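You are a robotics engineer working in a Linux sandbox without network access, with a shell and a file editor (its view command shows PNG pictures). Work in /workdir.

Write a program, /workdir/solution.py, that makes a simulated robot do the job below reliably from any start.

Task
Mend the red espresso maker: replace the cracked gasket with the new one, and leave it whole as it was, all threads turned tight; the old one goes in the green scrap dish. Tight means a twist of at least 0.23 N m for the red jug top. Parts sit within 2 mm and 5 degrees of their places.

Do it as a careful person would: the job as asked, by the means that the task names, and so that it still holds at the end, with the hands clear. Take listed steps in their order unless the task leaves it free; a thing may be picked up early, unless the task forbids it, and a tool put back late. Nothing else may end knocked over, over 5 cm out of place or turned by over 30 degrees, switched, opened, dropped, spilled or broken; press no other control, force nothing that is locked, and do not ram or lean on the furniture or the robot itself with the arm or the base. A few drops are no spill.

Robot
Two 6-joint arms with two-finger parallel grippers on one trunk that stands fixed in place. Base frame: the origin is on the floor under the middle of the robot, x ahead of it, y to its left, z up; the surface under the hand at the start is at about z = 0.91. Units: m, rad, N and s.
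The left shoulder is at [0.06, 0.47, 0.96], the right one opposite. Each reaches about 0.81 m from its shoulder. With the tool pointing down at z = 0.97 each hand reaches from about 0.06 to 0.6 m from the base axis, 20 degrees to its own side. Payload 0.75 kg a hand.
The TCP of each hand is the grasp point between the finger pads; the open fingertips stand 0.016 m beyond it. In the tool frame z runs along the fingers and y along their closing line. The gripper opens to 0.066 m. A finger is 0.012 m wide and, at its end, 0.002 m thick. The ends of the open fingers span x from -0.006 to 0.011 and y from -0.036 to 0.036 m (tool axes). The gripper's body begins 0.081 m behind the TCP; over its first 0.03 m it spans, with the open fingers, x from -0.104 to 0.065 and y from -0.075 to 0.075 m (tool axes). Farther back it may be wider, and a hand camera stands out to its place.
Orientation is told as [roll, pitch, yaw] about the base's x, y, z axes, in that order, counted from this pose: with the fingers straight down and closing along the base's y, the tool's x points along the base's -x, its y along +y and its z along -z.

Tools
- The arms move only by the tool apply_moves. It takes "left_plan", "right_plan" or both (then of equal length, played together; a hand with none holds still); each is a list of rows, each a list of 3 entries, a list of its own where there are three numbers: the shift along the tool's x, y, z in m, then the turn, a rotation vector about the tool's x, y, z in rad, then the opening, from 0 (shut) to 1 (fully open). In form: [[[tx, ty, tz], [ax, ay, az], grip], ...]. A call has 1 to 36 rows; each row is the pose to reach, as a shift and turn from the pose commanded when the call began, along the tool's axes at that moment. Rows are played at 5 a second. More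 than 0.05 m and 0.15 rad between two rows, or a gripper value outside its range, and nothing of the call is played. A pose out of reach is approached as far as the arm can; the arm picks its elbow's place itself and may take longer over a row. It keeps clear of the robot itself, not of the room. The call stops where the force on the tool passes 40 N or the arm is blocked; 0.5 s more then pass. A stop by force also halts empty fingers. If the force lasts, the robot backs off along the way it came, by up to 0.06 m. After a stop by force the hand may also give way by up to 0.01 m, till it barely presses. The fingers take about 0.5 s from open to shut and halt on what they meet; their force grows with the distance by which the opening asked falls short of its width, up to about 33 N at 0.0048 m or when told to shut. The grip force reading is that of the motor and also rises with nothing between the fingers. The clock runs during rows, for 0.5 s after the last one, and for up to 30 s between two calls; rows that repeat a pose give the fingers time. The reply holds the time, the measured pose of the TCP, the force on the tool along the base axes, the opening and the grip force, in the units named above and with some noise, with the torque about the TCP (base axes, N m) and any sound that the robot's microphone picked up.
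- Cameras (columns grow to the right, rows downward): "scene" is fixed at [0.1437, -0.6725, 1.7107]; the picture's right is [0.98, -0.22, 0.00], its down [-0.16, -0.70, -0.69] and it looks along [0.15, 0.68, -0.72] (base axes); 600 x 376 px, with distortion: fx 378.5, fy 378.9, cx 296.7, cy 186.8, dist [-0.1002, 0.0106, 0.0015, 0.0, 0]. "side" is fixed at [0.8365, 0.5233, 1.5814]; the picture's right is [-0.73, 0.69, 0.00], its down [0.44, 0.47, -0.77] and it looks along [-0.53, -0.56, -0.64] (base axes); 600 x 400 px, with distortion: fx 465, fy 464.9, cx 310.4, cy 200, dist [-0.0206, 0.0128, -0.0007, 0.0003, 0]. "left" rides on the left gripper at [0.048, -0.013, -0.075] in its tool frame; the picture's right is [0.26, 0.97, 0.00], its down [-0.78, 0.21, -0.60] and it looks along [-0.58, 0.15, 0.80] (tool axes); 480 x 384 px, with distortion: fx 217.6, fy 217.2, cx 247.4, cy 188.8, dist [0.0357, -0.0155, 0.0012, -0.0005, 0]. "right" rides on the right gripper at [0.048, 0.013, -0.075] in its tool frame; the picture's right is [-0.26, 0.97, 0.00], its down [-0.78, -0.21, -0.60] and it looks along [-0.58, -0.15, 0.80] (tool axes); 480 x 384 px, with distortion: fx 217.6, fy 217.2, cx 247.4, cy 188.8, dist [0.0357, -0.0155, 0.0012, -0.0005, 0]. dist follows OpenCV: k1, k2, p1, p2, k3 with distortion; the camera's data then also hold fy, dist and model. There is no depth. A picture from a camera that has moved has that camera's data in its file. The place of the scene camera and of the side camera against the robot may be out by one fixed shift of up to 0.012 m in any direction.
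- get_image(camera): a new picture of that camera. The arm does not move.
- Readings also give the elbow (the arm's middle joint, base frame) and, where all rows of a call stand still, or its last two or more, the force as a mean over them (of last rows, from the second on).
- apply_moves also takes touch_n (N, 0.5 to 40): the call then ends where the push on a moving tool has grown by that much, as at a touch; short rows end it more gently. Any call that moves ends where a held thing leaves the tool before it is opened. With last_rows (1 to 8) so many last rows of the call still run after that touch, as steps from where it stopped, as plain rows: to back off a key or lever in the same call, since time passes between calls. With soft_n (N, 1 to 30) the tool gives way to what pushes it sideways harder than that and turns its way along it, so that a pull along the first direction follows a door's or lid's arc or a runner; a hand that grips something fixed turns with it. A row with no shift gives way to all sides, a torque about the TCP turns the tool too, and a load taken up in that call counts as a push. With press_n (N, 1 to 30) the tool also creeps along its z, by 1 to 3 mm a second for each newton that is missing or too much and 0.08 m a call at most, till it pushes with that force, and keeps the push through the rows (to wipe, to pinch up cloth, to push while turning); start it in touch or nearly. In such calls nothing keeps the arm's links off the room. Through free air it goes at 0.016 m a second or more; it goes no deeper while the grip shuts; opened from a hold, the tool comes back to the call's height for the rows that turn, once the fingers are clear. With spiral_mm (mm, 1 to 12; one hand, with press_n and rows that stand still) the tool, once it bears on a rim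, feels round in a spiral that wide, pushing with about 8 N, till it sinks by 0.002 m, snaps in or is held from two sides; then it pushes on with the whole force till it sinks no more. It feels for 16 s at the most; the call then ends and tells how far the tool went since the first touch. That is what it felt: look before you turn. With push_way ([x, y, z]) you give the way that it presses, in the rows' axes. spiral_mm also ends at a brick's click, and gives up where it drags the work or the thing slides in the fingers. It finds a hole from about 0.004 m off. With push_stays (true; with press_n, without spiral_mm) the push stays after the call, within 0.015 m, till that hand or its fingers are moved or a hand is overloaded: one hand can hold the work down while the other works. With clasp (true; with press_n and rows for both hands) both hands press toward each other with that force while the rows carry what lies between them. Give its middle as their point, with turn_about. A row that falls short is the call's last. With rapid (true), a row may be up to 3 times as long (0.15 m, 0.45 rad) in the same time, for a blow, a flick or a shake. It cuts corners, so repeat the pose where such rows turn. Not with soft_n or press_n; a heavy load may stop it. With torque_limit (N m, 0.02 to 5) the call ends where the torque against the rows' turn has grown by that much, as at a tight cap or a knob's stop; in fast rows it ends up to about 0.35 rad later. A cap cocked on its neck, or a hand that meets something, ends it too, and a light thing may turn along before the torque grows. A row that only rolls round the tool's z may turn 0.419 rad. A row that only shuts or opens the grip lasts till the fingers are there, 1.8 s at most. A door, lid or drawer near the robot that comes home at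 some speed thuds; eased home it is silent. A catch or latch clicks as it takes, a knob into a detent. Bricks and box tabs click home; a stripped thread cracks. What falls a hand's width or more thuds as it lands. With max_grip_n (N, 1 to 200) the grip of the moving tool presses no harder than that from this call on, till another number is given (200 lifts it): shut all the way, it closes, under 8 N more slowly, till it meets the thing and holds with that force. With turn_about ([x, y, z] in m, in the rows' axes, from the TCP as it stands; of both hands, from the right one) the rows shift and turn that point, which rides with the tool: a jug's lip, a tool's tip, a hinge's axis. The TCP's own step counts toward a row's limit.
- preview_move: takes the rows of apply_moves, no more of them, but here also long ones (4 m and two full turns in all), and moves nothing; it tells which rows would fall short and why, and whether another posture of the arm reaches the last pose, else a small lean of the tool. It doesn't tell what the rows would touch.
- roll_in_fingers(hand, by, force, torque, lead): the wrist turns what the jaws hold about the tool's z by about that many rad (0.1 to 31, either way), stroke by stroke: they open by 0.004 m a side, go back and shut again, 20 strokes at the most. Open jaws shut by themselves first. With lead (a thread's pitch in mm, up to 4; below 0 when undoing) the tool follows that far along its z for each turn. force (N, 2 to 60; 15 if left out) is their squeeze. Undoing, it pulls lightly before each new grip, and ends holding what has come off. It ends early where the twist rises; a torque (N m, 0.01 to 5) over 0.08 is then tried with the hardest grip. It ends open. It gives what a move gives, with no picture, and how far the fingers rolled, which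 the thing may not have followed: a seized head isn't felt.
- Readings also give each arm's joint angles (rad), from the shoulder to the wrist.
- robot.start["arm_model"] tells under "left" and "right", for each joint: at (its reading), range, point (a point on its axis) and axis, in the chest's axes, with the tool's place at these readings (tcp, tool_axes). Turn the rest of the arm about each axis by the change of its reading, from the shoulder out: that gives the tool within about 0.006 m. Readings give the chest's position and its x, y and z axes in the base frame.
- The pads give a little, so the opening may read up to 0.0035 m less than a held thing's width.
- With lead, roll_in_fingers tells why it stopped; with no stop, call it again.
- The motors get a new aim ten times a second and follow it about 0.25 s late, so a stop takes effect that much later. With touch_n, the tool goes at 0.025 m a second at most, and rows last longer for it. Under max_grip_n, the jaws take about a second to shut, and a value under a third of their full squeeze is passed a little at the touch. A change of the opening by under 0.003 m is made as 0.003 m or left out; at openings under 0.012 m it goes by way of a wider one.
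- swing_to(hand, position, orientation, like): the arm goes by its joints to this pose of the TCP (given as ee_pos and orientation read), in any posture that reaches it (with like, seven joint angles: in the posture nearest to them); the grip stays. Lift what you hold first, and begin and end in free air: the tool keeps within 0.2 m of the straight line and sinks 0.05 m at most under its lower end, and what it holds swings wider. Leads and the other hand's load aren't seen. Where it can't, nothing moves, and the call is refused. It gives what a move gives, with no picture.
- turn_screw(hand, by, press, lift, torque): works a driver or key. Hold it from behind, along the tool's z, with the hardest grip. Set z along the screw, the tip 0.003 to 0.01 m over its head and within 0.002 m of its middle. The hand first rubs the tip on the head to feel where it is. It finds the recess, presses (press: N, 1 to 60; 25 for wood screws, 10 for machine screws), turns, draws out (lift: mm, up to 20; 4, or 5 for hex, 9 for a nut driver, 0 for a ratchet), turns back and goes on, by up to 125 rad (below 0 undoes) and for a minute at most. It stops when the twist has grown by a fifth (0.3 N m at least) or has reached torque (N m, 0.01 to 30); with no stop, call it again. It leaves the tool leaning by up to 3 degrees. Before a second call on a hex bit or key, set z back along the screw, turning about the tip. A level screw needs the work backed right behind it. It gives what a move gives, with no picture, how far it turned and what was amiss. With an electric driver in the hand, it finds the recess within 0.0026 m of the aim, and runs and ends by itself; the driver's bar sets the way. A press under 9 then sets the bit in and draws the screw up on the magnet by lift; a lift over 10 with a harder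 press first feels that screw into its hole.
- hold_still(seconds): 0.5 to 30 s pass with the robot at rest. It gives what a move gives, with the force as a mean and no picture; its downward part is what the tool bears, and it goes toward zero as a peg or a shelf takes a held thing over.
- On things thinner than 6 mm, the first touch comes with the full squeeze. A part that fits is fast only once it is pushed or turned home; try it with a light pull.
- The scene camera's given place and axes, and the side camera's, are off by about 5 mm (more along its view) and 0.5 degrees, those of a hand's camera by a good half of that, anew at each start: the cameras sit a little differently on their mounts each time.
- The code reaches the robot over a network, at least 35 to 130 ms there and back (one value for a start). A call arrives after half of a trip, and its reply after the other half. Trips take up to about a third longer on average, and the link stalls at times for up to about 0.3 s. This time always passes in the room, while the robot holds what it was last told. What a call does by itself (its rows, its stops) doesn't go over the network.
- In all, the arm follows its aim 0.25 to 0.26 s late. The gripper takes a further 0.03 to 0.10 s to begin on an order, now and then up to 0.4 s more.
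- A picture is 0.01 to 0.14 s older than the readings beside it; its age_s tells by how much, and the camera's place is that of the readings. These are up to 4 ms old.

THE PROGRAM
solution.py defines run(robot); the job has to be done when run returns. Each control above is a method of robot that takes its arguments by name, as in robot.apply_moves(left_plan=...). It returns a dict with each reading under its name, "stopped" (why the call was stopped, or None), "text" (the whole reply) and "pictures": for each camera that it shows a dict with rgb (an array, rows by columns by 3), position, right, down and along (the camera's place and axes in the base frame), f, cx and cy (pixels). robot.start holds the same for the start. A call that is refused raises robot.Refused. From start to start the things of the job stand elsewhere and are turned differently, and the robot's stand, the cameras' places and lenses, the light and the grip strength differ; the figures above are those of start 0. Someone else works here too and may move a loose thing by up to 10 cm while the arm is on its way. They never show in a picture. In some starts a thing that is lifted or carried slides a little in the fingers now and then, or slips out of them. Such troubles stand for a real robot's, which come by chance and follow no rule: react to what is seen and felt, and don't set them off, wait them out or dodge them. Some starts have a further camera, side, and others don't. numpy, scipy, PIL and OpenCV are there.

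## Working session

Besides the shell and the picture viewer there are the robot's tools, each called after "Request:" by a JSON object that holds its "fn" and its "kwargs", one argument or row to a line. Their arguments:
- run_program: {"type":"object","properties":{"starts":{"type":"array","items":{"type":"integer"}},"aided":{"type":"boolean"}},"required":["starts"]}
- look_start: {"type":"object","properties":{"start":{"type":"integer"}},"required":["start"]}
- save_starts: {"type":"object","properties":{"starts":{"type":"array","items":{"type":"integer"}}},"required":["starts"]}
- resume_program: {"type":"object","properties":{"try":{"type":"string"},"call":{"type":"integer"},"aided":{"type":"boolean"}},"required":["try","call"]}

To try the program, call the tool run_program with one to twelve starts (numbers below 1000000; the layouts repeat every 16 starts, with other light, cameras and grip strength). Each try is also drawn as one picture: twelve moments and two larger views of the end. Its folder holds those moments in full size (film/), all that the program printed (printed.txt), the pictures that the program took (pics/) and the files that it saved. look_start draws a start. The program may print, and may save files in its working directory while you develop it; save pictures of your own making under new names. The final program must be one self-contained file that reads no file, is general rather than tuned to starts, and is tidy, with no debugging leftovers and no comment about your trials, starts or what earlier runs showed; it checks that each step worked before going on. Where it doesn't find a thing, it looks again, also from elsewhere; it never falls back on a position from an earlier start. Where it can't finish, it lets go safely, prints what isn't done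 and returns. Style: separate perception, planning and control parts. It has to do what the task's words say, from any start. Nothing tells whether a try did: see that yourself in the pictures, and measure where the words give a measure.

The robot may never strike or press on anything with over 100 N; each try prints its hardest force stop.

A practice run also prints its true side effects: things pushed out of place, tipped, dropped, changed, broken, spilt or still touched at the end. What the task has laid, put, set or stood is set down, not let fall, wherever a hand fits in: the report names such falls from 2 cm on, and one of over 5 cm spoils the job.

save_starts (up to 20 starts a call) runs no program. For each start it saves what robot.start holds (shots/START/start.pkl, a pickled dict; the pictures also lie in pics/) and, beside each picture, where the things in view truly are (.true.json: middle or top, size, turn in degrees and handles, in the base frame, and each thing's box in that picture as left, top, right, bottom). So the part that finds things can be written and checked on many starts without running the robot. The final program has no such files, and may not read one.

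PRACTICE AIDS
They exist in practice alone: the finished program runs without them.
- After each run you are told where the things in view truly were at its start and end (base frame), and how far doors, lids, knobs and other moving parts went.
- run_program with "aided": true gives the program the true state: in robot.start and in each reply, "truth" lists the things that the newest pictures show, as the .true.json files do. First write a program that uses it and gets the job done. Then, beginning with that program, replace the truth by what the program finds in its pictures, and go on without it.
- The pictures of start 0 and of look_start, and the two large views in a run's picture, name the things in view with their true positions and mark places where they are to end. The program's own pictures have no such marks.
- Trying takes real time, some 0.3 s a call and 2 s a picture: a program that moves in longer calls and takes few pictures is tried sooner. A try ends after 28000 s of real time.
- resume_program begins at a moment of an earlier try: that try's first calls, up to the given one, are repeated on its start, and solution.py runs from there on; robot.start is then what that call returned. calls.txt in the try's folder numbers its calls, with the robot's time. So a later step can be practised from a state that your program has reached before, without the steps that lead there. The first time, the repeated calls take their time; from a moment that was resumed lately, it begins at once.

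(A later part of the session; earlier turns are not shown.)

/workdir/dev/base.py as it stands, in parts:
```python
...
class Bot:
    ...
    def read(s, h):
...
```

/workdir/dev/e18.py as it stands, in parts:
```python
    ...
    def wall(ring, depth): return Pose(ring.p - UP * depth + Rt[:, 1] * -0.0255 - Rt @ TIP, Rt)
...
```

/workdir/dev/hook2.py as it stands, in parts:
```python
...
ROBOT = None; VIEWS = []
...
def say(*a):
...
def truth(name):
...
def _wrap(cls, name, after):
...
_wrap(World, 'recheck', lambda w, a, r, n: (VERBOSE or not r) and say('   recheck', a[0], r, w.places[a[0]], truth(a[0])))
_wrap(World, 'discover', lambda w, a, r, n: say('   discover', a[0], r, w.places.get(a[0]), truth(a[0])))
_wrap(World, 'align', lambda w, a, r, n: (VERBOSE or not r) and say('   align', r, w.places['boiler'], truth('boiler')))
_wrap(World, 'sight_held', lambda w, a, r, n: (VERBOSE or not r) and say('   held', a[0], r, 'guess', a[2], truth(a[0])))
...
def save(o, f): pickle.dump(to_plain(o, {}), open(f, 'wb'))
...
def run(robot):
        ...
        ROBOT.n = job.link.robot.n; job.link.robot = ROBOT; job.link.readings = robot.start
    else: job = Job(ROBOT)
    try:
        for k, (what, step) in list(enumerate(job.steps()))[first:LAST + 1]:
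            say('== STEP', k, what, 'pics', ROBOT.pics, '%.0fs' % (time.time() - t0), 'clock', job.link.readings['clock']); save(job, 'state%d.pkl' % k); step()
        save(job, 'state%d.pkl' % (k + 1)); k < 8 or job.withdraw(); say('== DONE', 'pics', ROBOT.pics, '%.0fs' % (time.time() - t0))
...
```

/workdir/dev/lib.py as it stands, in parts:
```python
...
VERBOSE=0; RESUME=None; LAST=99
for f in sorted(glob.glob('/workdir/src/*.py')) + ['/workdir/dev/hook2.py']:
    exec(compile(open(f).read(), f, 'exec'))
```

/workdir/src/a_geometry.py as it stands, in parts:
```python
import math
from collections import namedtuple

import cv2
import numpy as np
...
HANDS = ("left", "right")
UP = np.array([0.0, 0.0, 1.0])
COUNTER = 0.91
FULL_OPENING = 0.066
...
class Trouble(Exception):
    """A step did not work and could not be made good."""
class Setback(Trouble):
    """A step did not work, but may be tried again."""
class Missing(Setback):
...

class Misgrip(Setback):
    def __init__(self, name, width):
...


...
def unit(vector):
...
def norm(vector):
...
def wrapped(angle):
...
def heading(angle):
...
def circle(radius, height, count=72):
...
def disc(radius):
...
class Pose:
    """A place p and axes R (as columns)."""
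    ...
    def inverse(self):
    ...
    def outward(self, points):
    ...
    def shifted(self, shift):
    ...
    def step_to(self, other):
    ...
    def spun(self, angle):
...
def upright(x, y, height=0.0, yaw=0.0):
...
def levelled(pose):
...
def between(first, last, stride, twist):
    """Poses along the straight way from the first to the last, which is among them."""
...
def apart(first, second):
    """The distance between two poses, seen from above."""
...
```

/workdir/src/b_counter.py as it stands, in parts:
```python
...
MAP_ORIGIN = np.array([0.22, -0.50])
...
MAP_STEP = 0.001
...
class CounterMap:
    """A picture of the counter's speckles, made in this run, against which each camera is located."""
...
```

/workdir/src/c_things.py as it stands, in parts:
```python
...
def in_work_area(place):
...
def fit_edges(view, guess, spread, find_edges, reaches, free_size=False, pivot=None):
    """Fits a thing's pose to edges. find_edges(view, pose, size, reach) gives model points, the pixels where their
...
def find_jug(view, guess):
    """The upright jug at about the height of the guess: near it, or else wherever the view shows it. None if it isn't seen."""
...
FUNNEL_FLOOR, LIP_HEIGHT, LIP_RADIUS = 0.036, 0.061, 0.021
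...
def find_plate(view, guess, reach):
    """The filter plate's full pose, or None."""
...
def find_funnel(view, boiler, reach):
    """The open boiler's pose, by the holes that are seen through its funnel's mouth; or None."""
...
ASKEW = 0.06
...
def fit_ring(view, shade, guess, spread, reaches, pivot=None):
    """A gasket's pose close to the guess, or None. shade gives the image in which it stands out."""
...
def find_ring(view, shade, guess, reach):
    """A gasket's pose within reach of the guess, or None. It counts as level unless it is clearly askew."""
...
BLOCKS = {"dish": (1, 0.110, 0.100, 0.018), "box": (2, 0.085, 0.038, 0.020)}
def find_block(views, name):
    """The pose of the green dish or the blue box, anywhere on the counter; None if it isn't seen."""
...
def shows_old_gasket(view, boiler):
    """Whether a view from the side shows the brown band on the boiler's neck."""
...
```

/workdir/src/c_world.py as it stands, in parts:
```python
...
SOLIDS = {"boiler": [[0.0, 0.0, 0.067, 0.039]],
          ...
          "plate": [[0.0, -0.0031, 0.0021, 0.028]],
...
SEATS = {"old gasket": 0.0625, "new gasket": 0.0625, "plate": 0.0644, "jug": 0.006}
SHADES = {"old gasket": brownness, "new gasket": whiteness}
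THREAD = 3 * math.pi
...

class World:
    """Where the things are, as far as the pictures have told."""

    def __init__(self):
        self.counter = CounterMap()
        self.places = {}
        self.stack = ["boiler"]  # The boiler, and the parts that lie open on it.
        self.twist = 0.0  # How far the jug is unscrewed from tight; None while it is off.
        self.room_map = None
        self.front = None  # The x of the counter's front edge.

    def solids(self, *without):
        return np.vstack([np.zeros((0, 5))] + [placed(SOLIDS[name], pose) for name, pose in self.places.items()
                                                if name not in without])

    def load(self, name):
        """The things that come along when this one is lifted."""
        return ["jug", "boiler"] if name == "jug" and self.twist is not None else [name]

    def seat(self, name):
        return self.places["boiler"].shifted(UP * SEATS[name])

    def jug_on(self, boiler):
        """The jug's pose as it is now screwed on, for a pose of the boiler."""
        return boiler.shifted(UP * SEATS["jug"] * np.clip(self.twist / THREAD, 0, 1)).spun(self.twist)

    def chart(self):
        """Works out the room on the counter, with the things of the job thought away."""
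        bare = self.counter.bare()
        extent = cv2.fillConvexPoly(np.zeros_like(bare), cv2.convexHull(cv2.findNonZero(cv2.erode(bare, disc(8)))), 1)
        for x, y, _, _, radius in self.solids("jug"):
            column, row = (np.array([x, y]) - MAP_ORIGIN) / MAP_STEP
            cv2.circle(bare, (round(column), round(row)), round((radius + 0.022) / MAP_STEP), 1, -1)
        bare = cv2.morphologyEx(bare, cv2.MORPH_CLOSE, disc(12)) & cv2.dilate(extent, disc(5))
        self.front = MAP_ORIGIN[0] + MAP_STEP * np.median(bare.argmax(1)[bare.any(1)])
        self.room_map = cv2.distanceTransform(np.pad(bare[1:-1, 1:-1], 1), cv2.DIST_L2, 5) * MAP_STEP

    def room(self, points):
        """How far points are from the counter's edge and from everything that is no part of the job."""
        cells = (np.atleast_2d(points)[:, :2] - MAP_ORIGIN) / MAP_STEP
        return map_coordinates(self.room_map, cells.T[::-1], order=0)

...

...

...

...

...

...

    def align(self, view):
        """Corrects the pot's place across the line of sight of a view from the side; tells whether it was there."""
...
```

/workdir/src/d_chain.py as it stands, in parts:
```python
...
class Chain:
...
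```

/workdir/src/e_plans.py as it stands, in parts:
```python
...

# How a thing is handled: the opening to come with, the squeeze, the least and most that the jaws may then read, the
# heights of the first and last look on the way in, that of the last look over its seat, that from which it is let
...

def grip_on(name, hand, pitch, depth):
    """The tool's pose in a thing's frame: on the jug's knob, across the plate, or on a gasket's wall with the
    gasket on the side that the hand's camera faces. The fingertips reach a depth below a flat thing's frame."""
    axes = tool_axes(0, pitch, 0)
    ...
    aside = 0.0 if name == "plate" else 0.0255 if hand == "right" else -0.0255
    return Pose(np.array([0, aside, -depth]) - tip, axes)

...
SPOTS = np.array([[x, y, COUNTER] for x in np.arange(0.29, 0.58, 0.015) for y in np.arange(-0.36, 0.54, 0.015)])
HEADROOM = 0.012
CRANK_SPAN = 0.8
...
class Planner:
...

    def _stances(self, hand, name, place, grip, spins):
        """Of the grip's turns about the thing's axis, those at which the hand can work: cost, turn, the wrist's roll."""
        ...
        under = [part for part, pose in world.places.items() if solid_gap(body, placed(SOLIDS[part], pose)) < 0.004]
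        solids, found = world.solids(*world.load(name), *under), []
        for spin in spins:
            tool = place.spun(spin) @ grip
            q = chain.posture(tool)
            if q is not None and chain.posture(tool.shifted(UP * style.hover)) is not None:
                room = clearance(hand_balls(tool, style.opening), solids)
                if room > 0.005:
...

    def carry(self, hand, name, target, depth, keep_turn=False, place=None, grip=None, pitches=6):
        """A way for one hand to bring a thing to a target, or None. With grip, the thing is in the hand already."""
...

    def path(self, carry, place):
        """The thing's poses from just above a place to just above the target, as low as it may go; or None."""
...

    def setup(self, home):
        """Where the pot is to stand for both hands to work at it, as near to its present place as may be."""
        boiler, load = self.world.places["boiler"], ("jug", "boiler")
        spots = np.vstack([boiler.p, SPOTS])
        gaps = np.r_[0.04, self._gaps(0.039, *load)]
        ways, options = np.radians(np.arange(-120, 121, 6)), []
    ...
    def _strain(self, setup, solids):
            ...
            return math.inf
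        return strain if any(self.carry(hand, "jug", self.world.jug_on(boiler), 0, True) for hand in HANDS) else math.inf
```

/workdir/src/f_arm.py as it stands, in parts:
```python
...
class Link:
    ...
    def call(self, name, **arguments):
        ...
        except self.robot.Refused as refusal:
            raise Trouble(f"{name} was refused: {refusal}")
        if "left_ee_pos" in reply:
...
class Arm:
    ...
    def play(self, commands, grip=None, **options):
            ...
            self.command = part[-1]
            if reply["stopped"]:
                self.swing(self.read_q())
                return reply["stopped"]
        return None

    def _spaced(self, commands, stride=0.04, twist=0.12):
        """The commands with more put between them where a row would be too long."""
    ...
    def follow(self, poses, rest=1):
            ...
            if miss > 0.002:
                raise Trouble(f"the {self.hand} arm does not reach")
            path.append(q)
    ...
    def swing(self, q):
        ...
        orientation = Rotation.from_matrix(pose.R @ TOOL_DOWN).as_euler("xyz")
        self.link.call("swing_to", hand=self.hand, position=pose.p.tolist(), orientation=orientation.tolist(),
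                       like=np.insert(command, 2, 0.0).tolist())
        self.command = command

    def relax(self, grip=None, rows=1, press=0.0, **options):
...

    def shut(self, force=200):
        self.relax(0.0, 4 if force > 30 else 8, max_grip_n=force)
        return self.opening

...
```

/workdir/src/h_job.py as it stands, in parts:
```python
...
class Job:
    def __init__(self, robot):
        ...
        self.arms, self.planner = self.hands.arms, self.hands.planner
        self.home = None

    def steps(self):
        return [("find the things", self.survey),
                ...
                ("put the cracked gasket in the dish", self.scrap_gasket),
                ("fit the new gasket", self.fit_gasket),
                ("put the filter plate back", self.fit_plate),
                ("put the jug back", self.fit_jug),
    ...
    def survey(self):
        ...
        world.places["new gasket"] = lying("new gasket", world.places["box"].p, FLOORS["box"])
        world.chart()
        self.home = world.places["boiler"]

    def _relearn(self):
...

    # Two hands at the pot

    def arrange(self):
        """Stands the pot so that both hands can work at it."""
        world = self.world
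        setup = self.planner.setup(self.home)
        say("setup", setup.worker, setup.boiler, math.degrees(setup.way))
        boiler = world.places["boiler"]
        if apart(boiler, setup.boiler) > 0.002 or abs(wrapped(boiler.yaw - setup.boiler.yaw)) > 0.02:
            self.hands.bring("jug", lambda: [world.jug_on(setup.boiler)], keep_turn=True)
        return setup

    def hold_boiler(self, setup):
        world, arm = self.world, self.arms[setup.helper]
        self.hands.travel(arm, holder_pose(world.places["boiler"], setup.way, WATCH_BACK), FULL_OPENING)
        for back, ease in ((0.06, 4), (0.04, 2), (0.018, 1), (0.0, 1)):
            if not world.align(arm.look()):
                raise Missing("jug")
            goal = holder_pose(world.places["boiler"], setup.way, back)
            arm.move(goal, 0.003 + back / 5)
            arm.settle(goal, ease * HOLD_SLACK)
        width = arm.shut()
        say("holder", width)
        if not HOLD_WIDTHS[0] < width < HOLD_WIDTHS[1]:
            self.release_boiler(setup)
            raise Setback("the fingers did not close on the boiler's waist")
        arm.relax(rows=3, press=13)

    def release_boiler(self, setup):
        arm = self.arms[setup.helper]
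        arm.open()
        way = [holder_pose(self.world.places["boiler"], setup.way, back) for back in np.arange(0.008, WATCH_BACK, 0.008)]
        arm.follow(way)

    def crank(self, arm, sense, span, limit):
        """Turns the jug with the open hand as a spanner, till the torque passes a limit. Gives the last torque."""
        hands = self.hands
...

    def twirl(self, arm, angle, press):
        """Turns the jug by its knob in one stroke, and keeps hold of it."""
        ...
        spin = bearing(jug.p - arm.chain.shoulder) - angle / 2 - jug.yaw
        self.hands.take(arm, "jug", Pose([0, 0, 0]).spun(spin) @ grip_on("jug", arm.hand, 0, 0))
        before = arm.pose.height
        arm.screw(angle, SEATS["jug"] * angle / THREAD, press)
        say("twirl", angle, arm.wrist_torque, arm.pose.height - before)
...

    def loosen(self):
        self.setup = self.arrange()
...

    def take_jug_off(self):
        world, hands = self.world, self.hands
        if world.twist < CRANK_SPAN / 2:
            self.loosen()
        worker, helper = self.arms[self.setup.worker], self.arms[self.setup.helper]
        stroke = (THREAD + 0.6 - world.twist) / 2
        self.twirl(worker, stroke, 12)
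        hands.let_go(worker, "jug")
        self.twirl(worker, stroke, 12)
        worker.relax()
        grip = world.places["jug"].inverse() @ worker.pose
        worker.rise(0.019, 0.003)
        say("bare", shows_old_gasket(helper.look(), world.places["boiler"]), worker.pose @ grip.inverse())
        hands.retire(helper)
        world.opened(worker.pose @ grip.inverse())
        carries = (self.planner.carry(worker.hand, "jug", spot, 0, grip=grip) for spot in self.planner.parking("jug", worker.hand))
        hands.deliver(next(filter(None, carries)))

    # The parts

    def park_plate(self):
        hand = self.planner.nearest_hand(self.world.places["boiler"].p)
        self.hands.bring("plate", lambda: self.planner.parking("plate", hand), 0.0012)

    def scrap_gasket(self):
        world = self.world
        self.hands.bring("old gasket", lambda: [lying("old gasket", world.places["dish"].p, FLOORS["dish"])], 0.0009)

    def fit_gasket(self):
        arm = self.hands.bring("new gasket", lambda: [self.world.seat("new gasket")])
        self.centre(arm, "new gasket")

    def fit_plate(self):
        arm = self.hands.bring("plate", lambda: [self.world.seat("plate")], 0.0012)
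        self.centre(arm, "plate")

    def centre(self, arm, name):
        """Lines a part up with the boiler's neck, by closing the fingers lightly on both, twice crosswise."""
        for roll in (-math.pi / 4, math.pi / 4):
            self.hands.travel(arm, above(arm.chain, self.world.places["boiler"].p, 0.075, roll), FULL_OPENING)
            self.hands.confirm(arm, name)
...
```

```bash
cd /workdir; cp -r src dev/src_v1; python3 - <<'E'
s=open('src/c_world.py').read()
a=s.index('class World:')
s=s[:a]+'''class World:
    """Where the things are, as far as the pictures have told."""

    def __init__(self):
        self.counter = CounterMap()
        self.places = {}
        self.twist = 0.0  # How far the jug is unscrewed from tight; None while it is off.
        self.home = None  # Where the boiler stood when the pot was first touched.
        self.room_map = None
        self.front = None  # The x of the counter's front edge.

    # What follows from the places

    def solids(self, *without):
        return np.vstack([np.zeros((0, 5))] + [placed(SOLIDS[name], pose) for name, pose in self.places.items()
                                                if name not in without])

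    def load(self, name):
        """The things that come along when this one is lifted."""
        return ["jug", "boiler"] if name == "jug" and self.twist is not None else [name]

    def seat(self, name):
        return self.places["boiler"].shifted(UP * SEATS[name])

    def off_seat(self, name):
        """How far a part that lies on the open boiler is from its middle; infinite if it lies elsewhere."""
        place = self.places.get(name)
        on_top = place is not None and abs(place.height - SEATS[name]) < 0.01
        return apart(place, self.places["boiler"]) if on_top else math.inf

    def seated(self, name):
        return self.off_seat(name) < 0.0016 and lies_as_seated(name, self.places[name])

    def jug_on(self, boiler):
        """The jug's pose as it is now screwed on, for a pose of the boiler."""
        return boiler.shifted(UP * SEATS["jug"] * np.clip(self.twist / THREAD, 0, 1)).spun(self.twist)

    def chart(self):
        """Works out the room on the counter, with the things of the job thought away."""
        bare = self.counter.bare()
        extent = cv2.fillConvexPoly(np.zeros_like(bare), cv2.convexHull(cv2.findNonZero(cv2.erode(bare, disc(8)))), 1)
        for x, y, _, _, radius in self.solids("jug"):
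            column, row = (np.array([x, y]) - MAP_ORIGIN) / MAP_STEP
            cv2.circle(bare, (round(column), round(row)), round((radius + 0.022) / MAP_STEP), 1, -1)
        bare = cv2.morphologyEx(bare, cv2.MORPH_CLOSE, disc(12)) & cv2.dilate(extent, disc(5))
        self.front = MAP_ORIGIN[0] + MAP_STEP * np.median(bare.argmax(1)[bare.any(1)])
        self.room_map = cv2.distanceTransform(np.pad(bare[1:-1, 1:-1], 1), cv2.DIST_L2, 5) * MAP_STEP

    def room(self, points):
        """How far points are from the counter's edge and from everything that is no part of the job."""
        cells = (np.atleast_2d(points)[:, :2] - MAP_ORIGIN) / MAP_STEP
        return map_coordinates(self.room_map, cells.T[::-1], order=0)

    # Changes

    def note(self, name, pose):
        if name == "jug" and self.twist is not None:
            self.places["boiler"] = upright(pose.p[0], pose.p[1], 0, pose.yaw - self.twist)
        elif name == "boiler" or name == "plate" and lies_as_seated(name, pose):
            shift = (pose.p - self.places["boiler"].p) * [1, 1, 0]
            stack = ["boiler"] + [part for part in FLAT_PARTS if self.off_seat(part) < 0.015]
            self.places.update({part: self.places[part].shifted(shift) for part in stack})
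        self.places[name] = pose

    def touched(self):
        self.home = self.home or self.places["boiler"]

    def turn_jug(self, angle):
        """Notes that the jug has been turned on its thread."""
        self.twist += angle
        self.places["jug"] = self.jug_on(self.places["boiler"])

    def opened(self, jug):
        """Notes that the jug has come off, and lays bare the parts that were shut in."""
        self.twist, self.places["jug"] = None, jug
        self.places.update({name: self.seat(name) for name in ("old gasket", "plate")})

    def closed(self, jug):
        """Notes that the jug rests on the boiler, at the start of its thread."""
        self.twist, self.places["jug"] = THREAD, jug
        del self.places["new gasket"], self.places["plate"]

    def dropped(self, name, pose):
        self.note(name, lying(self.load(name)[-1], pose.p).spun(pose.yaw))

    # Looking

    def sight_held(self, name, view, guess, fingertips):
        """The pose of a thing in the fingers, which may have slid from the guess; None if it isn't seen."""
        if name == "plate":
            return self.sight(name, view, guess, 0.008)
        if name in SHADES:
            return fit_ring(view, SHADES[name], guess, [0.0003, 0.0003, 0.0005, 0.1, 0.1, 0.1], (9, 5, 2.5, 2), fingertips)
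        jug, _, share = fit_edges(view, guess, [0.003, 0.003, 0.003, 0, 0, 0], jug_edges, (15, 8, 4, 3))
        return jug if share > 0.6 else None

    def sight(self, name, view, guess, reach):
        """A thing's pose in a view, within reach of the guess; None if it isn't seen there."""
        if name == "jug":
            return find_jug(view, guess)
        if name == "boiler":
            return find_funnel(view, guess, reach)
        if name in BLOCKS:
            pose = find_block([view], name)
            return guess if pose and apart(pose, guess) < 0.01 else pose
        pose = find_plate(view, guess, reach) if name == "plate" else find_ring(view, SHADES[name], guess, reach)
        return pose and pose.spun(guess.yaw - pose.yaw)

    def recheck(self, name, view):
        """Looks for a thing at its last known place, then wherever it may have come to lie; tells whether it was seen."""
        last = self.places[name]
        guesses = [(last, 0.015)]
        if name == "boiler":
            if self.off_seat("plate") < 0.015:
                return self.recheck("plate", view)
            guesses.append((last, 0.12))
        elif name in FLAT_PARTS:
            guesses += [(lying(name, last.p, floor), 0.13) for floor in (0.0, FLOORS["box"], LIP_HEIGHT)]
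        for guess, reach in guesses:
            pose = self.sight(name, view, guess, reach)
            if pose is not None and in_work_area(pose.p):
                boiler = name in SHADES and pose.height > 0.05 and find_funnel(view, upright(*pose.p[:2]), 0.03)
                if boiler:
                    self.note("boiler", boiler.spun(self.places["boiler"].yaw))
                self.note(name, pose)
                return True
        return False

'''+s[s.index('    def align(self, view):'):]
s=s.replace('''SHADES = {''','''FLAT_PARTS = ("old gasket", "new gasket", "plate")
SHADES = {''')
s=s.replace('''class World:''','''def lies_as_seated(name, pose):
    return abs(pose.height - SEATS[name]) < 0.0015 and pose.tilt < 0.02


class World:''')
open('src/c_world.py','w').write(s)

s=open('src/e_plans.py').read()
a=s.index('# How a thing is handled'); b=s.index('def grip_on')
s=s[:a]+'''# How a thing is handled: the opening to come with, how far the fingertips reach below a flat thing's frame, the
# squeeze, the least and most that the jaws may then read, the heights of the first and last look on the way in, that
# of the last look over its seat, that from which it is let go, the tool's pitches to choose from, and the slack on
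# each of the tool's axes.
Style = namedtuple("Style", "opening depth force widths hover near seat_near drop pitches slack")
FLAT_PITCHES = [LEVEL_PITCH + lean for lean in (0, 0.15, -0.15, 0.3, -0.3, 0.45)]
RING_STYLE = Style(0.015, 0.0023, 12, (0.0038, 0.0056), 0.025, 0.006, 0.006, 0.0015, FLAT_PITCHES,
                   np.array([0.0015, 0.0007, 0.0005, 0.015, 0.02, 0.04]))
STYLES = {"jug": Style(0.033, 0.0, 200, (0.013, 0.017), 0.028, 0.004, 0.016, 0.0, [0, -0.15, -0.3, -0.45, -0.6],
                       np.array([0.001, 0.001, 0.0012, 0.008, 0.008, 0.05])),
          "plate": Style(FULL_OPENING, 0.0012, 10, (0.053, 0.0575), 0.025, 0.007, 0.005, 0.0005, FLAT_PITCHES,
                         np.array([0.002, 0.0007, 0.0005, 0.007, 0.02, 0.05])),
          "old gasket": RING_STYLE,
          "new gasket": RING_STYLE}
SEAT_SLACK = np.array([0.0005, 0.0005, 0.0006, 0.008, 0.008, 0.01])


'''+s[b:]
s=s.replace('def grip_on(name, hand, pitch, depth):','def grip_on(name, hand, pitch):')
s=s.replace('''gasket on the side that the hand's camera faces. The fingertips reach a depth below a flat thing's frame."""''','''gasket on the side that the hand's camera faces."""''')
s=s.replace('np.array([0, aside, -depth])','np.array([0, aside, -STYLES[name].depth])')
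s=s.replace('''        solids, found = world.solids(*world.load(name), *under), []
        for spin in spins:
            tool = place.spun(spin) @ grip
            q = chain.posture(tool)
''','''        solids, found = world.solids(*world.load(name), *under), []
        side = self._raised_side(name, place)
        for spin in spins:
            tool = place.spun(spin) @ grip
            q = chain.posture(tool) if side is None or (tool.outward(FINGERTIP) - place.p) @ side > 0.016 else None
''')
s=s.replace('''    def _stances(self''','''    def _raised_side(self, name, place):
        """The way to the side by which a gasket must be taken if it lies askew, or else None."""
        to_boiler = (self.world.places["boiler"].p - place.p) * [1, 1, 0]
        if name in SHADES and place.height > 0.05 and 0.004 < norm(to_boiler) < 0.03:
            return unit(to_boiler)
        return unit(place.R[:, 2] * [-1, -1, 0]) if name in SHADES and place.tilt > ASKEW else None

    def _stances(self''')
a=s.index('    def carry(self'); b=s.index('    def path(self')
s=s[:a]+'''    def grip(self, name):
        """A hand and its grip for working on a thing where it is."""
        place = self.world.places[name]
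        for pitch in STYLES[name].pitches:
            stances = [(cost, hand, spin) for hand in HANDS
                       for cost, spin, _ in self._stances(hand, name, place, grip_on(name, hand, pitch), SPINS)]
            if stances:
                _, hand, spin = min(stances)
                return hand, Pose([0, 0, 0]).spun(spin) @ grip_on(name, hand, pitch)
        raise Trouble(f"no hand reaches the {name}")

    def carry(self, hand, name, target, keep_turn=False, place=None, grip=None, pitches=6):
        """A way for one hand to bring a thing to a target, or None. With grip, the thing is in the hand already."""
        place = place or self.world.places[name]
        if self._distance(hand, [place.p, target.p]).max() > 0.72:
            return None
        for base in [grip] if grip else [grip_on(name, hand, pitch) for pitch in STYLES[name].pitches[:pitches]]:
            starts = [(0, 0, 0)] if grip else self._stances(hand, name, place, base, SPINS)
            ends = starts and self._stances(hand, name, target, base, [s[1] for s in starts] if keep_turn else SPINS)
            pairs = sorted((a[0] + b[0] + 0.1 * abs(a[2] - b[2]), a[1], b[1]) for a in starts for b in ends
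                           if a[1] == b[1] or not keep_turn)
            for _, first, last in pairs[:12]:
                carry = Carry(hand, name, Pose([0, 0, 0]).spun(first) @ base, target.spun(last - first))
                if self.path(carry, place) is not None:
                    return carry
        return None

    def relay(self, name, target, keep_turn, pitches):
        """A carry to a spot from where the other hand can go on to the target, or None."""
        place = self.world.places[name]
        giver = self.nearest_hand(place.p)
        taker = HANDS[giver == "left"]
        far = np.maximum(self._distance(giver, SPOTS), self._distance(taker, SPOTS))
        for spot in self.spots(name, 2 * far + 10 * (far > 0.66))[:25]:
            carry = self.carry(taker, name, target, place=spot, pitches=pitches) and self.carry(giver, name, spot, pitches=pitches)
            if carry and self.carry(taker, name, target, keep_turn, carry.target, pitches=pitches):
                return carry
        return None

    def leg(self, name, targets, keep_turn):
        """The next carry that brings a thing toward one of the targets, and whether it is the last."""
        for pitches in (4, 6):
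            for target in targets:
                for hand in sorted(HANDS, key=lambda hand: self._distance(hand, target.p)[0]):
                    carry = self.carry(hand, name, target, keep_turn, pitches=pitches)
                    if carry:
                        return carry, True
            carry = self.relay(name, targets[0], keep_turn, pitches) if targets else None
            if carry:
                return carry, False
        raise Trouble(f"no hand can bring the {name} to its place")

    def vantages(self, name):
        """Hands and their poses from which to search for a thing, the most promising first."""
        last, solids = self.world.places[name].p, self.world.solids()
        heights = (0.095, 0.135, 0.185) if name in ("plate", "boiler") else (0.185,)
        for away in (0.0, 0.09, 0.18):
            for angle in np.linspace(0, 2 * math.pi, 1 + int(away / 0.018), endpoint=False):
                place = last + away * heading(angle)
                hand = self.nearest_hand(place)
                chain = self.chains[hand]
                poses = (chain.leaned(above(chain, place, height)) for height in heights
                         if height > 0.18 or place[0] < self.world.front + 0.03 or self.world.room(place)[0] > 0.02)
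                usable = [pose for pose in poses if chain.posture(pose) is not None and clearance(hand_balls(pose), solids) > 0.015]
                if usable and in_work_area(place):
                    yield hand, usable[0]

'''+s[b:]
s=s.replace('HEADROOM = 0.012','SPINS = np.radians(np.arange(0, 360, 15))\nHEADROOM = 0.012')
s=s.replace('self.world.jug_on(boiler), 0, True)','self.world.jug_on(boiler), True)')
s=s.replace('''    def setup(self, home):''','''    def setup(self):''').replace('''        spots = np.vstack([boiler.p, SPOTS])
''','''        spots, home = np.vstack([boiler.p, SPOTS]), self.world.home or boiler
''')
open('src/e_plans.py','w').write(s)

s=open('src/a_geometry.py').read()
a=s.index('class Misgrip'); b=s.index('# -----')
s=s[:a].rstrip()+'\n\n\n'+s[b:]
open('src/a_geometry.py','w').write(s)

s=open('src/f_arm.py').read()
s=s.replace('raise Trouble(f"{name} was refused: {refusal}")','raise Setback(f"{name} was refused: {refusal}")')
s=s.replace('raise Trouble(f"the {self.hand} arm does not reach")','raise Setback(f"the {self.hand} arm does not reach")')
s=s.replace('''            if reply["stopped"]:
                self.swing(self.read_q())
                return reply["stopped"]
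''','''            if reply["stopped"]:
                self.command = self.read_q()
                with suppress(Setback):
                    self.swing(self.command)
                return reply["stopped"]
''')
s=s.replace('''        self.link.call("swing_to", hand=self.hand, position=pose.p.tolist(), orientation=orientation.tolist(),
                       like=np.insert(command, 2, 0.0).tolist())
        self.command = command
''','''        reply = self.link.call("swing_to", hand=self.hand, position=pose.p.tolist(), orientation=orientation.tolist(),
                               like=np.insert(command, 2, 0.0).tolist())
        self.command = self.read_q() if reply["stopped"] else command
        if reply["stopped"]:
            raise Setback(f"the {self.hand} arm was stopped")
''')
s=s.replace('''    def shut(self, force=200):
        self.relax(0.0, 4 if force > 30 else 8, max_grip_n=force)
''','''    def shut(self, force=200):
        self.play([self.command] * (3 if force > 30 else 6), 0.0, max_grip_n=force)
''')
open('src/f_arm.py','w').write(s)
s=open('src/a_geometry.py').read().replace('from collections import namedtuple\n','from collections import namedtuple\nfrom contextlib import contextmanager, suppress\n')
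open('src/a_geometry.py','w').write(s)
E
cat > src/g_hands.py <<'E'
# ----------------------------------------------------------------------------
# Control: fetching things and laying them down
# ----------------------------------------------------------------------------

PINCH_SLACK = np.array([0.002, 0.001, 0.00022, 0.03, 0.02, 0.06])
PINCH_WIDTHS = (0.0033, 0.005)


class Hands:
    """Both arms, moving things about."""

    def __init__(self, link, world):
        self.world = world
        self.arms = {hand: Arm(link, hand, world.counter) for hand in HANDS}
        self.planner = Planner(world, {hand: arm.chain for hand, arm in self.arms.items()})
        self.held = None  # The carry that is under way.
        self.pinch_depth = 0.0002

    def other(self, arm):
        return self.arms[HANDS[arm.hand == "left"]]

    # Empty hands

    def travel(self, arm, goal, opening=None):
        """Brings the empty hand through free air to a pose."""
        errors = arm.errors[:6]
        last = arm.chain.posture(goal.shifted(-arm.errors[6:]), FULL_REACH)
        if last is None:
            raise Setback(f"the {arm.hand} arm does not reach")
        for q in plan_route(arm.chain, arm.read_q() + errors, last, arm.opening, self.world.solids(), self.other(arm).balls):
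            arm.swing(q - errors)
        if opening is not None and abs(arm.opening - opening) > 0.003:
            arm.open(opening)

    def retire(self, arm):
        rest = lookouts(arm.hand)[-1]
        if norm(arm.pose.p - rest.p) > 0.03:
            self.travel(arm, rest)

    def alone(self, hand):
        """The arm of a hand, with the other one out of its way."""
        self.retire(self.other(self.arms[hand]))
        return self.arms[hand]

    def search(self, name):
        """Looks from many places for a thing that is not where it was thought to be."""
        for hand, pose in self.planner.vantages(name):
            with suppress(Setback):
                arm = self.alone(hand)
                self.travel(arm, pose, FULL_OPENING)
                if self.world.recheck(name, arm.look()):
                    return
        raise Trouble(f"the {name} is not to be found")

    def inspect(self, arm, name):
        """Looks at a thing, and gives its pose."""
        if not self.world.recheck(name, arm.look()):
            raise Missing(name)
        return as_it_lies(self.world.places[name])

    def confirm(self, arm, name):
        """Gives a thing's pose from a new look; a setback if it is not about as it was thought to be."""
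        before = self.world.places[name]
        place = self.inspect(arm, name)
        step = before.step_to(place)
        if norm(step[:3]) > 0.015 or norm(step[3:5]) > 0.12 or abs(step[5]) > 0.35:
            raise Setback(f"the {name} has moved")
        return place

    # Gripping

    def approach(self, arm, name, grip):
        """Brings the open fingers to just over a thing, looking at it on the way in. Gives the tool's pose for the grip."""
        style = STYLES[name]
        self.travel(arm, (as_it_lies(self.world.places[name]) @ grip).shifted(UP * style.hover), style.opening)
        near = (self.confirm(arm, name) @ grip).shifted(UP * style.near)
        arm.move(near)
        arm.settle(near, 3 * style.slack)
        return self.confirm(arm, name) @ grip

    def take(self, arm, name, grip):
        style = STYLES[name]
        arm.settle(self.approach(arm, name, grip), style.slack)
        self.world.touched()
        if not style.widths[0] < arm.shut(style.force) < style.widths[1]:
            self.let_go(arm, name)
            raise Setback(f"the fingers did not close rightly on the {name}")
        self.held = Carry(arm.hand, name, as_it_lies(self.world.places[name]).inverse() @ arm.pose, None)

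    def let_go(self, arm, name):
        arm.open(STYLES[name].opening)
        self.held = None
        arm.move(arm.chain.leaned(arm.pose.shifted(UP * STYLES[name].hover), FULL_REACH - 0.004), 0.01)

    def unseat(self, name):
        """Frees a gasket from the funnel's lip, which leaves the fingers about a millimetre of its wall. They feel
        their way down to that, and lay the gasket askew on the lip, where it can be gripped well."""
        world, style = self.world, STYLES[name]
        hand, grip = self.planner.grip(name)
        arm = self.alone(hand)
        self.approach(arm, name, grip)
        for _ in range(8):
            if world.off_seat(name) > 0.005:
                return
            ring = upright(*world.places[name].p[:2], SEATS[name], world.places[name].yaw)
            goal = (ring @ grip).shifted(UP * (style.depth - self.pinch_depth))
            arm.settle(goal, PINCH_SLACK, 30)
            h0 = arm.pose.outward(FINGERTIP)[2] - COUNTER
            width = arm.shut(style.force)
            say("pinch", self.pinch_depth, h0, arm.pose.outward(FINGERTIP)[2] - COUNTER, width, arm.reading("grasp_force"))
            self.pinch_depth += 0.0003 if width < 0.0046 else -0.0003
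            if PINCH_WIDTHS[0] < width < PINCH_WIDTHS[1]:
                shift = world.seat(name).p - ring.p + 0.009 * unit((ring.p - goal.outward(FINGERTIP)) * [1, 1, 0])
                lifted = goal.shifted(UP * 0.0045)
                arm.follow(between(arm.pose, lifted, 0.0015, 0.1) + between(lifted, lifted.shifted(shift), 0.002, 0.1))
            arm.open(style.opening)
            arm.rise(0.008)
            self.inspect(arm, name)
        raise Setback(f"the {name} does not come off its seat")

    # Carrying

    def _load_pose(self, arm):
        return arm.pose @ self.held.grip.inverse()

    def _guard(self, arm, stopped):
        """Checks that a move has left the thing in the fingers."""
        name = self.held.name
        if arm.opening < STYLES[name].widths[0] - 0.002:
            self.world.dropped(name, self._load_pose(arm))
            self.let_go(arm, name)
            raise Missing(name)
        if stopped:
            raise Setback(f"the arm was stopped with the {name}")

    def _regard(self, arm):
        """Looks how the thing sits in the fingers."""
        view = arm.look()
        self._guard(arm, None)
        seen = self.world.sight_held(self.held.name, view, self._load_pose(arm), arm.pose.outward(FINGERTIP))
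        if seen is not None:
            self.held = self.held._replace(grip=seen.inverse() @ arm.pose)
        return view

    def _tool_for(self, arm, pose):
        """The tool's pose that puts the thing at a pose; if that is out of reach, the thing stays tilted as it is."""
        goal, load = pose @ self.held.grip, self._load_pose(arm)
        if arm.chain.posture(goal, FULL_REACH) is None:
            return arm.pose.shifted(pose.p - load.p + UP * 0.03 * math.sin(load.tilt))
        return goal

    def _carry(self, arm, target):
        """Lifts the thing, and carries it to just above a target."""
        path = self.planner.path(self.held._replace(target=target), levelled(self._load_pose(arm)))
        if path is None:
            raise Setback(f"there is no way to carry the {self.held.name}")
        poses = [pose @ self.held.grip for pose in path]
        self._guard(arm, arm.follow(between(arm.pose, poses[0], 0.008, 0.1) + poses[1:]))

    def _aim(self, arm, target, support):
        """The target, moved along with what the thing is to lie on."""
        if support is None or self.held.name == "jug":
            self._regard(arm)
            return target
        over, before = arm.pose, self.world.places[support]
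        if self.held.name == "plate":
            self._guard(arm, arm.move(arm.chain.leaned(over.shifted(-0.035 * unit(over.R[:, 0] * [1, 1, 0])))))
        if not self.world.recheck(support, self._regard(arm)):
            raise Missing(support)
        shift = self.world.places[support].p - before.p
        if norm(shift) > 0.02:
            raise Setback(f"the {support} has moved")
        if self.held.name == "plate":
            self._guard(arm, arm.move(over))
        return target.shifted(shift)

    def _lay(self, arm, target, exactly):
        """Lowers the thing to a target, and lets go."""
        name = self.held.name
        style = STYLES[name]
        near = target.shifted(UP * (style.seat_near if exactly else 0.008))
        self._guard(arm, arm.move(self._tool_for(arm, near)))
        arm.settle(self._tool_for(arm, near), 3 * style.slack)
        if exactly:
            self._regard(arm)
        if name != "jug":
            drop = style.drop if exactly else 0.002
            arm.settle(self._tool_for(arm, target.shifted(UP * drop)), SEAT_SLACK if exactly else 2 * style.slack)
        else:
            if exactly:
                arm.settle(self._tool_for(arm, near), SEAT_SLACK)
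            self._stand(arm, target)
        self._guard(arm, None)
        self.let_go(arm, name)

    def _stand(self, arm, target):
        """Lowers the jug till it stands; a setback if it does so too early, or not at all."""
        self._guard(arm, arm.move(self._tool_for(arm, target.shifted(UP * -0.004)), 0.003))
        self._regard(arm)
        height = self._load_pose(arm).height - target.height
        say("jug height", height)
        if not -0.0025 < height < 0.0035:
            raise Setback("the jug does not come to stand")

    def deliver(self, target, support=None):
        """Carries the thing that is in the hand to a target, and lays it down there. If that fails, it goes back."""
        arm, name, world = self.arms[self.held.hand], self.held.name, self.world
        origin = levelled(world.places[name])
        try:
            self._carry(arm, target)
            target = self._aim(arm, target, support)
            self._lay(arm, target, support == "boiler")
        except Setback:
            if self.held:
                self._carry(arm, origin)
                self._lay(arm, origin, False)
            raise
        if name == "jug" and support == "boiler":
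            world.closed(target)
        else:
            world.note(name, target)
        self.inspect(arm, name)

    def bring(self, name, targets, support=None, keep_turn=False):
        """Brings a thing to one of the targets, the best first, by way of the other hand if need be."""
        for _ in range(3):
            carry, last_leg = self.planner.leg(name, targets, keep_turn)
            say("carry", name, carry.hand, last_leg, carry.target)
            self.take(self.alone(carry.hand), name, carry.grip)
            self.deliver(carry.target, support if last_leg else None)
            if last_leg:
                return self.arms[carry.hand]
        raise Setback(f"the {name} does not get to its place")

    def set_down(self):
        """Lowers whatever is still in a hand till it rests on something, and lets go."""
        if self.held:
            arm, name = self.arms[self.held.hand], self.held.name
            load = self._load_pose(arm)
            for height in np.arange(load.height, lying(self.world.load(name)[-1], load.p).height - 0.005, -0.004):
                arm.move(levelled(load).shifted(UP * (height - load.height)) @ self.held.grip)
                if self._load_pose(arm).height > height + 0.005:
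                    break
            self.world.note(name, self._load_pose(arm))
            self.let_go(arm, name)


E
python3 - <<'E'
s=open('/workdir/src/c_world.py').read()
s=s.replace('''def lies_as_seated(''','''def as_it_lies(pose):
    return pose if pose.tilt > ASKEW else levelled(pose)


def lies_as_seated(''')
open('/workdir/src/c_world.py','w').write(s)

s=open('/workdir/src/h_job.py').read()
s=s.replace('''        self.home = None

''','''        self.setup = None

''',1)
s=s.replace('''        world.chart()
        self.home = world.places["boiler"]
''','''        world.chart()
''')
a=s.index('    # Two hands at the pot'); b=s.index('    def crank(')
s=s[:a]+'''    # Two hands at the pot

    def arrange(self):
        """Stands the pot so that both hands can work at it."""
        world, boiler = self.world, self.world.places["boiler"]
        self.setup = setup = self.planner.setup()
        say("setup", setup.worker, setup.boiler, math.degrees(setup.way))
        if apart(boiler, setup.boiler) > 0.002 or abs(wrapped(boiler.yaw - setup.boiler.yaw)) > 0.02:
            self.hands.bring("jug", [world.jug_on(setup.boiler)], keep_turn=True)
        if apart(world.places["boiler"], setup.boiler) > 0.012:
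            raise Setback("the pot does not stand where it was put")

    @contextmanager
    def boiler_held(self):
        """The helper grips the boiler's waist from the side, and presses it on the counter."""
        world, arm, way = self.world, self.arms[self.setup.helper], self.setup.way
        self.hands.travel(arm, holder_pose(world.places["boiler"], way, WATCH_BACK), FULL_OPENING)
        reached = WATCH_BACK
        try:
            for back, ease in ((0.06, 4), (0.04, 2), (0.018, 1), (0.0, 1)):
                if not world.align(arm.look()):
                    raise Missing("jug")
                goal, reached = holder_pose(world.places["boiler"], way, back), back
                arm.move(goal, 0.003 + back / 5)
                arm.settle(goal, ease * HOLD_SLACK)
            world.touched()
            say("holder", arm.shut())
            if not HOLD_WIDTHS[0] < arm.opening < HOLD_WIDTHS[1]:
                raise Setback("the fingers did not close on the boiler's waist")
            arm.relax(rows=3, press=13)
            yield
        finally:
            arm.open()
            arm.follow([holder_pose(world.places["boiler"], way, back) for back in np.arange(reached, WATCH_BACK + 0.001, 0.008)])

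'''+s[b:]
s=s.replace('''grip_on("jug", arm.hand, 0, 0))''','''grip_on("jug", arm.hand, 0))''')
a=s.index('    def loosen(')
s=s[:a]+'''    def take_jug_off(self):
        world, hands = self.world, self.hands
        if world.twist is None:
            return
        if world.twist < CRANK_SPAN / 2:
            self.arrange()
            with self.boiler_held():
                self.crank(self.arms[self.setup.worker], 1, CRANK_SPAN, LOOSENING_TORQUE)
        worker, helper = self.arms[self.setup.worker], self.arms[self.setup.helper]
        hands.travel(helper, holder_pose(world.places["boiler"], self.setup.way, WATCH_BACK))
        if THREAD + OVERTURN - world.twist > LONGEST_STROKE:
            self.twirl(worker, (THREAD + OVERTURN - world.twist) / 2)
            hands.let_go(worker, "jug")
        self.twirl(worker, max(OVERTURN, THREAD + OVERTURN - world.twist))
        worker.relax()
        standing = worker.pose
        hands.held = hands.held._replace(grip=world.places["jug"].inverse() @ standing)
        worker.rise(0.019, 0.003)
        if not shows_old_gasket(helper.look(), world.places["boiler"]):
            worker.move(standing.shifted(UP * -0.002), 0.003)
            hands.let_go(worker, "jug")
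            self.read_valve(worker)
            raise Setback("the jug does not come off")
        hands.retire(helper)
        world.opened(worker.pose @ hands.held.grip.inverse())
        carries = (self.planner.carry(worker.hand, "jug", spot, grip=hands.held.grip) for spot in self.planner.parking("jug", worker.hand))
        hands.deliver(next(filter(None, carries)).target)

    # The parts

    def park_plate(self):
        world = self.world
        if world.off_seat("plate") < 0.06:
            self.hands.bring("plate", self.planner.parking("plate", self.planner.nearest_hand(world.places["boiler"].p)))

    def scrap_gasket(self):
        world, name = self.world, "old gasket"
        if world.off_seat(name) < 0.005:
            self.hands.unseat(name)
        if not world.in_dish(name):
            self.hands.bring(name, [lying(name, world.places["dish"].p, FLOORS["dish"])], "dish")
        if not world.in_dish(name):
            raise Setback("the cracked gasket does not lie in the dish")

    def fit(self, name):
        """Lays a flat part in its seat on the boiler."""
        world = self.world
        if world.off_seat(name) > 0.004:
            self.hands.bring(name, [world.seat(name)], "boiler")
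        if world.off_seat(name) < 0.004 and (name == "plate" or not world.seated(name)):
            self.centre(name)
        if not world.seated(name):
            raise Setback(f"the {name} does not lie in its seat")

    def centre(self, name):
        """Lines a part up with the boiler's neck, by closing the fingers lightly on both, twice crosswise."""
        world, hands = self.world, self.hands
        arm = hands.alone(self.planner.nearest_hand(world.places["boiler"].p))
        for roll in (-math.pi / 4, math.pi / 4):
            hands.travel(arm, above(arm.chain, world.places["boiler"].p, 0.075, roll), FULL_OPENING)
            middle = (hands.confirm(arm, name).p + world.places["boiler"].p) / 2
            goal = above(arm.chain, middle, 0.0555, roll)
            arm.settle(goal.shifted(UP * 0.014), 3 * HOLD_SLACK)
            arm.move(goal, 0.004)
            arm.settle(goal, np.array([0.0015, 0.0007, 0.0012, 0.01, 0.02, 0.1]))
            say("centre", arm.shut(5))
            arm.open()
            arm.rise(0.02)
        hands.confirm(arm, name)

    def fit_jug(self):
        if self.world.twist is None:
            self.hands.bring("jug", [self.world.seat("jug").spun(THREAD)], "boiler", keep_turn=True)

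    def tighten(self):
        world, hands = self.world, self.hands
        arm = hands.alone(self.planner.nearest_hand(world.places["jug"].p))
        if world.twist > CRANK_SPAN:
            strokes = math.ceil((world.twist - SNUG) / LONGEST_STROKE)
            for angle in [(SNUG - world.twist) / strokes] * strokes:
                self.twirl(arm, angle)
                hands.let_go(arm, "jug")
        self.read_valve(arm)
        if world.twist > CRANK_SPAN:
            raise Setback("the jug does not screw down")
        self.arrange()
        with self.boiler_held():
            torque = self.crank(self.arms[self.setup.worker], -1, world.twist + 0.3, TIGHT_TORQUE)
        say("tight", torque, math.degrees(world.twist))
        if torque < TIGHT_TORQUE or world.twist > 0.25:
            raise Setback("the jug does not get tight")

    def restore(self):
        world = self.world
        if apart(world.places["boiler"], world.home) > 0.02 or abs(wrapped(world.places["jug"].yaw - world.home.yaw)) > 0.25:
            self.hands.bring("jug", [world.home], keep_turn=True)

    # Going through the steps

    def persist(self, step):
        """Does a step, which takes up its work again wherever a setback has left it."""
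        for attempts_left in reversed(range(6)):
            try:
                return step()
            except Setback as setback:
                say("SETBACK", setback)
                self.hands.set_down()
                if not attempts_left:
                    raise
                if isinstance(setback, Missing):
                    self.hands.search(setback.name)

    def withdraw(self):
        with suppress(Trouble):
            self.hands.set_down()
        for arm in sorted(self.arms.values(), key=lambda arm: -arm.pose.height):
            with suppress(Trouble):
                self.hands.retire(arm)


def run(robot):
    job = Job(robot)
    steps = job.steps()
    try:
        while steps:
            job.persist(steps[0][1])
            del steps[0]
    except Trouble as trouble:
        print(f"Stopped, as {trouble}. Not done: {'; '.join(what for what, _ in steps)}.")
    finally:
        job.withdraw()
'''
s=s.replace('("fit the new gasket", self.fit_gasket)','("fit the new gasket", lambda: self.fit("new gasket"))').replace('("put the filter plate back", self.fit_plate)','("put the filter plate back", lambda: self.fit("plate"))')
s=s.replace('def twirl(self, arm, angle, press):','def twirl(self, arm, angle):').replace('SEATS["jug"] * angle / THREAD, press)','SEATS["jug"] * angle / THREAD, 12)')
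s=s.replace('SNUG =','OVERTURN = 0.6\nSNUG =')
open('/workdir/src/h_job.py','w').write(s)
s=open('/workdir/src/c_world.py').read()
s=s.replace('''    def jug_on(self''','''    def in_dish(self, name):
        place = self.places[name]
        return apart(place, self.places["dish"]) < 0.03 and place.height < 0.012 and place.tilt < 0.1

    def jug_on(self''')
open('/workdir/src/c_world.py','w').write(s)
s=open('/workdir/dev/hook2.py').read()
s=s.replace("_wrap(World, 'discover', lambda w, a, r, n: say('   discover', a[0], r, w.places.get(a[0]), truth(a[0])))\n","")
s=s.replace("save(job, 'state%d.pkl' % k); step()","save(job, 'state%d.pkl' % k); job.persist(step)")
s=s.replace("    else: job = Job(ROBOT)","        job.world.__dict__.setdefault('home', job.__dict__.get('home')); job.hands.__dict__.setdefault('pinch_depth', 0.0002)\n    else: job = Job(ROBOT)")
open('/workdir/dev/hook2.py','w').write(s)
E
dev/mk.sh 1 '("032",3)' 5
```

```text
(no output)
```

Request:
{"fn": "resume_program", "kwargs": {
  "try": "032_start0",
  "call": 136,
  "aided": true
}}

```text
start 0: the program ran to its end; ended at 287 s after 64 calls; force stops 0; side effects: espresso cup was pushed out of place; picture: runs/035_start0/film.png
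truly, at the start (base frame, m): two-cup boiler middle [0.379, 0.115, 0.939], turned -136.0 degrees; new gasket middle [0.442, -0.023, 0.932], turned -96.0 degrees; red jug top middle [0.387, 0.123, 1.013], turned -136.0 degrees; scrap top [0.485, 0.299, 0.914], turned 148.0 degrees; green scrap dish middle [0.485, 0.299, 0.919], turned 148.0 degrees; spares box middle [0.442, -0.023, 0.92], turned -96.0 degrees; kitchen scale tare button middle [0.664, 0.185, 0.929], slid to -0.0 (shut 0.0, open 0.002)
truly, at the end (base frame, m): two-cup boiler middle [0.374, 0.119, 0.939], turned -144.0 degrees; two-cup funnel middle [0.376, 0.119, 0.944], turned -145.0 degrees; new gasket middle [0.442, -0.023, 0.932], turned -96.0 degrees; filter plate middle [0.364, 0.369, 0.913], turned -99.0 degrees; red jug top middle [0.36, 0.245, 0.963], turned -77.0 degrees; cracked gasket middle [0.483, 0.299, 0.916], turned -119.0 degrees; scrap top [0.485, 0.299, 0.914], turned 148.0 degrees; espresso cup middle [0.654, -0.269, 0.938], turned 108.0 degrees; saucer middle [0.68, -0.09, 0.918], turned -90.0 degrees; espresso cup middle [0.75, -0.28, 0.938], turned 110.0 degrees; teaspoon middle [0.73, -0.175, 0.917], turned 5.0 degrees; spares box middle [0.442, -0.023, 0.92], turned -96.0 degrees; saucer middle [0.7, 0.05, 0.918], turned -90.0 degrees; mug middle [0.86, -0.06, 0.957], turned -140.0 degrees; green scrap dish middle [0.485, 0.299, 0.919], turned 148.0 degrees; kitchen scale tare button middle [0.664, 0.185, 0.929], slid to -0.0 (shut 0.0, open 0.002)
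truly, parts that move: kitchen scale tare button slides from 0 (shut) to 2 (open) mm: -0 at the start, -0 to -0 on the way, -0 at the end; pantry cupboard drawer slides from 0 (shut) to 475 (open) mm: 0 at the start, 0 to 0 on the way, 0 at the end; top cutlery unit drawer slides from 0 (shut) to 475 (open) mm: 0 at the start, 0 to 0 on the way, 0 at the end
 held thing left the tool; the commanded pose is now the measured one
154    shut 0.0000
154 pinch 0.0002 0.0625 0.0634 0.0000 17.1000
157    recheck old gasket True (377.1 125.5 h62.8 t0.0 y18) T [0.375, 0.119, 0.971] y-144.0 t0 [0.969, 0.973]
165    settle True 8 [-0.7 -0.4  0.1] mm [ 0.5  0.5 -0.1] deg
166    shut 0.0049
166 pinch 0.0005 0.0621 0.0623 0.0049 13.4000
170    recheck old gasket True (386.6 130.2 h63.3 t7.8 y18) T [0.384, 0.123, 0.971] y-145.0 t8 [0.965, 0.978]
170 carry old gasket left True (486.0 305.0 h7.5 t0.0 y45)
172    recheck old gasket True (386.5 130.2 h63.3 t7.4 y18) T [0.384, 0.123, 0.971] y-145.0 t8 [0.965, 0.978]
174    settle True 1 [ 0.9 -0.7  0.6] mm [ 0.   0.2 -0.1] deg
175    recheck old gasket True (386.6 130.2 h63.4 t7.5 y18) T [0.384, 0.123, 0.971] y-145.0 t8 [0.965, 0.978]
178    settle True 3 [-0.6 -0.4 -0.5] mm [-0.4 -0.1  0.1] deg
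179    shut 0.0049
181    held old gasket (487.3 304.9 h35.5 t1.4 y46) guess (487.3 304.1 h34.8 t0.2 y45) T [0.484, 0.298, 0.944] y-118.0 t1 [0.942, 0.946]
181    recheck dish True (486.0 305.0 h0.0 t0.0 y150) T [0.485, 0.299, 0.919] y148.0 t0 [0.91, 0.928]
183    settle True 1 [-0.5 -1.3  0.7] mm [-0.   0.7 -0.1] deg
186    settle True 3 [-0.3 -0.8 -0.5] mm [-0.1 -0.2  0. ] deg
189    recheck old gasket True (486.5 305.8 h7.2 t0.0 y45) T [0.483, 0.299, 0.916] y-119.0 t0 [0.914, 0.917]
189 == STEP 4 fit the new gasket pics 8 150s clock 272.8000
189 carry new gasket right False (350.0 0.0 h3.5 t0.0 y45)
193    recheck new gasket False (657.0 -271.0 h23.5 t0.0 y0) T [0.442, -0.023, 0.932] y-96.0 t0 [0.93, 0.933]
193 SETBACK the new gasket is not where it was
196    recheck new gasket False (657.0 -271.0 h23.5 t0.0 y0) T [0.442, -0.023, 0.932] y-96.0 t0 [0.93, 0.933]
198    not located right
198    recheck new gasket False (657.0 -271.0 h23.5 t0.0 y0) T [0.442, -0.023, 0.932] y-96.0 t0 [0.93, 0.933]
200    recheck new gasket True (680.4 -278.4 h38.6 t14.5 y-0) T [0.442, -0.023, 0.932] y-96.0 t0 [0.93, 0.933]
200 == TROUBLE no hand can bring the new gasket to its place
  File "solution.py", line 2205, in fit
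    self.hands.bring(name, [world.seat(name)], "boiler")
    ~~~~~~~~~~~~~~~~^^^^^^^^^^^^^^^^^^^^^^^^^^^^^^^^^^^^
  File "solution.py", line 1986, in bring
    carry, last_leg = self.planner.leg(name, targets, keep_turn)
                      ~~~~~~~~~~~~~~~~^^^^^^^^^^^^^^^^^^^^^^^^^^
  File "solution.py", line 1435, in leg
    raise Trouble(f"no hand can bring the {name} to its place")
```

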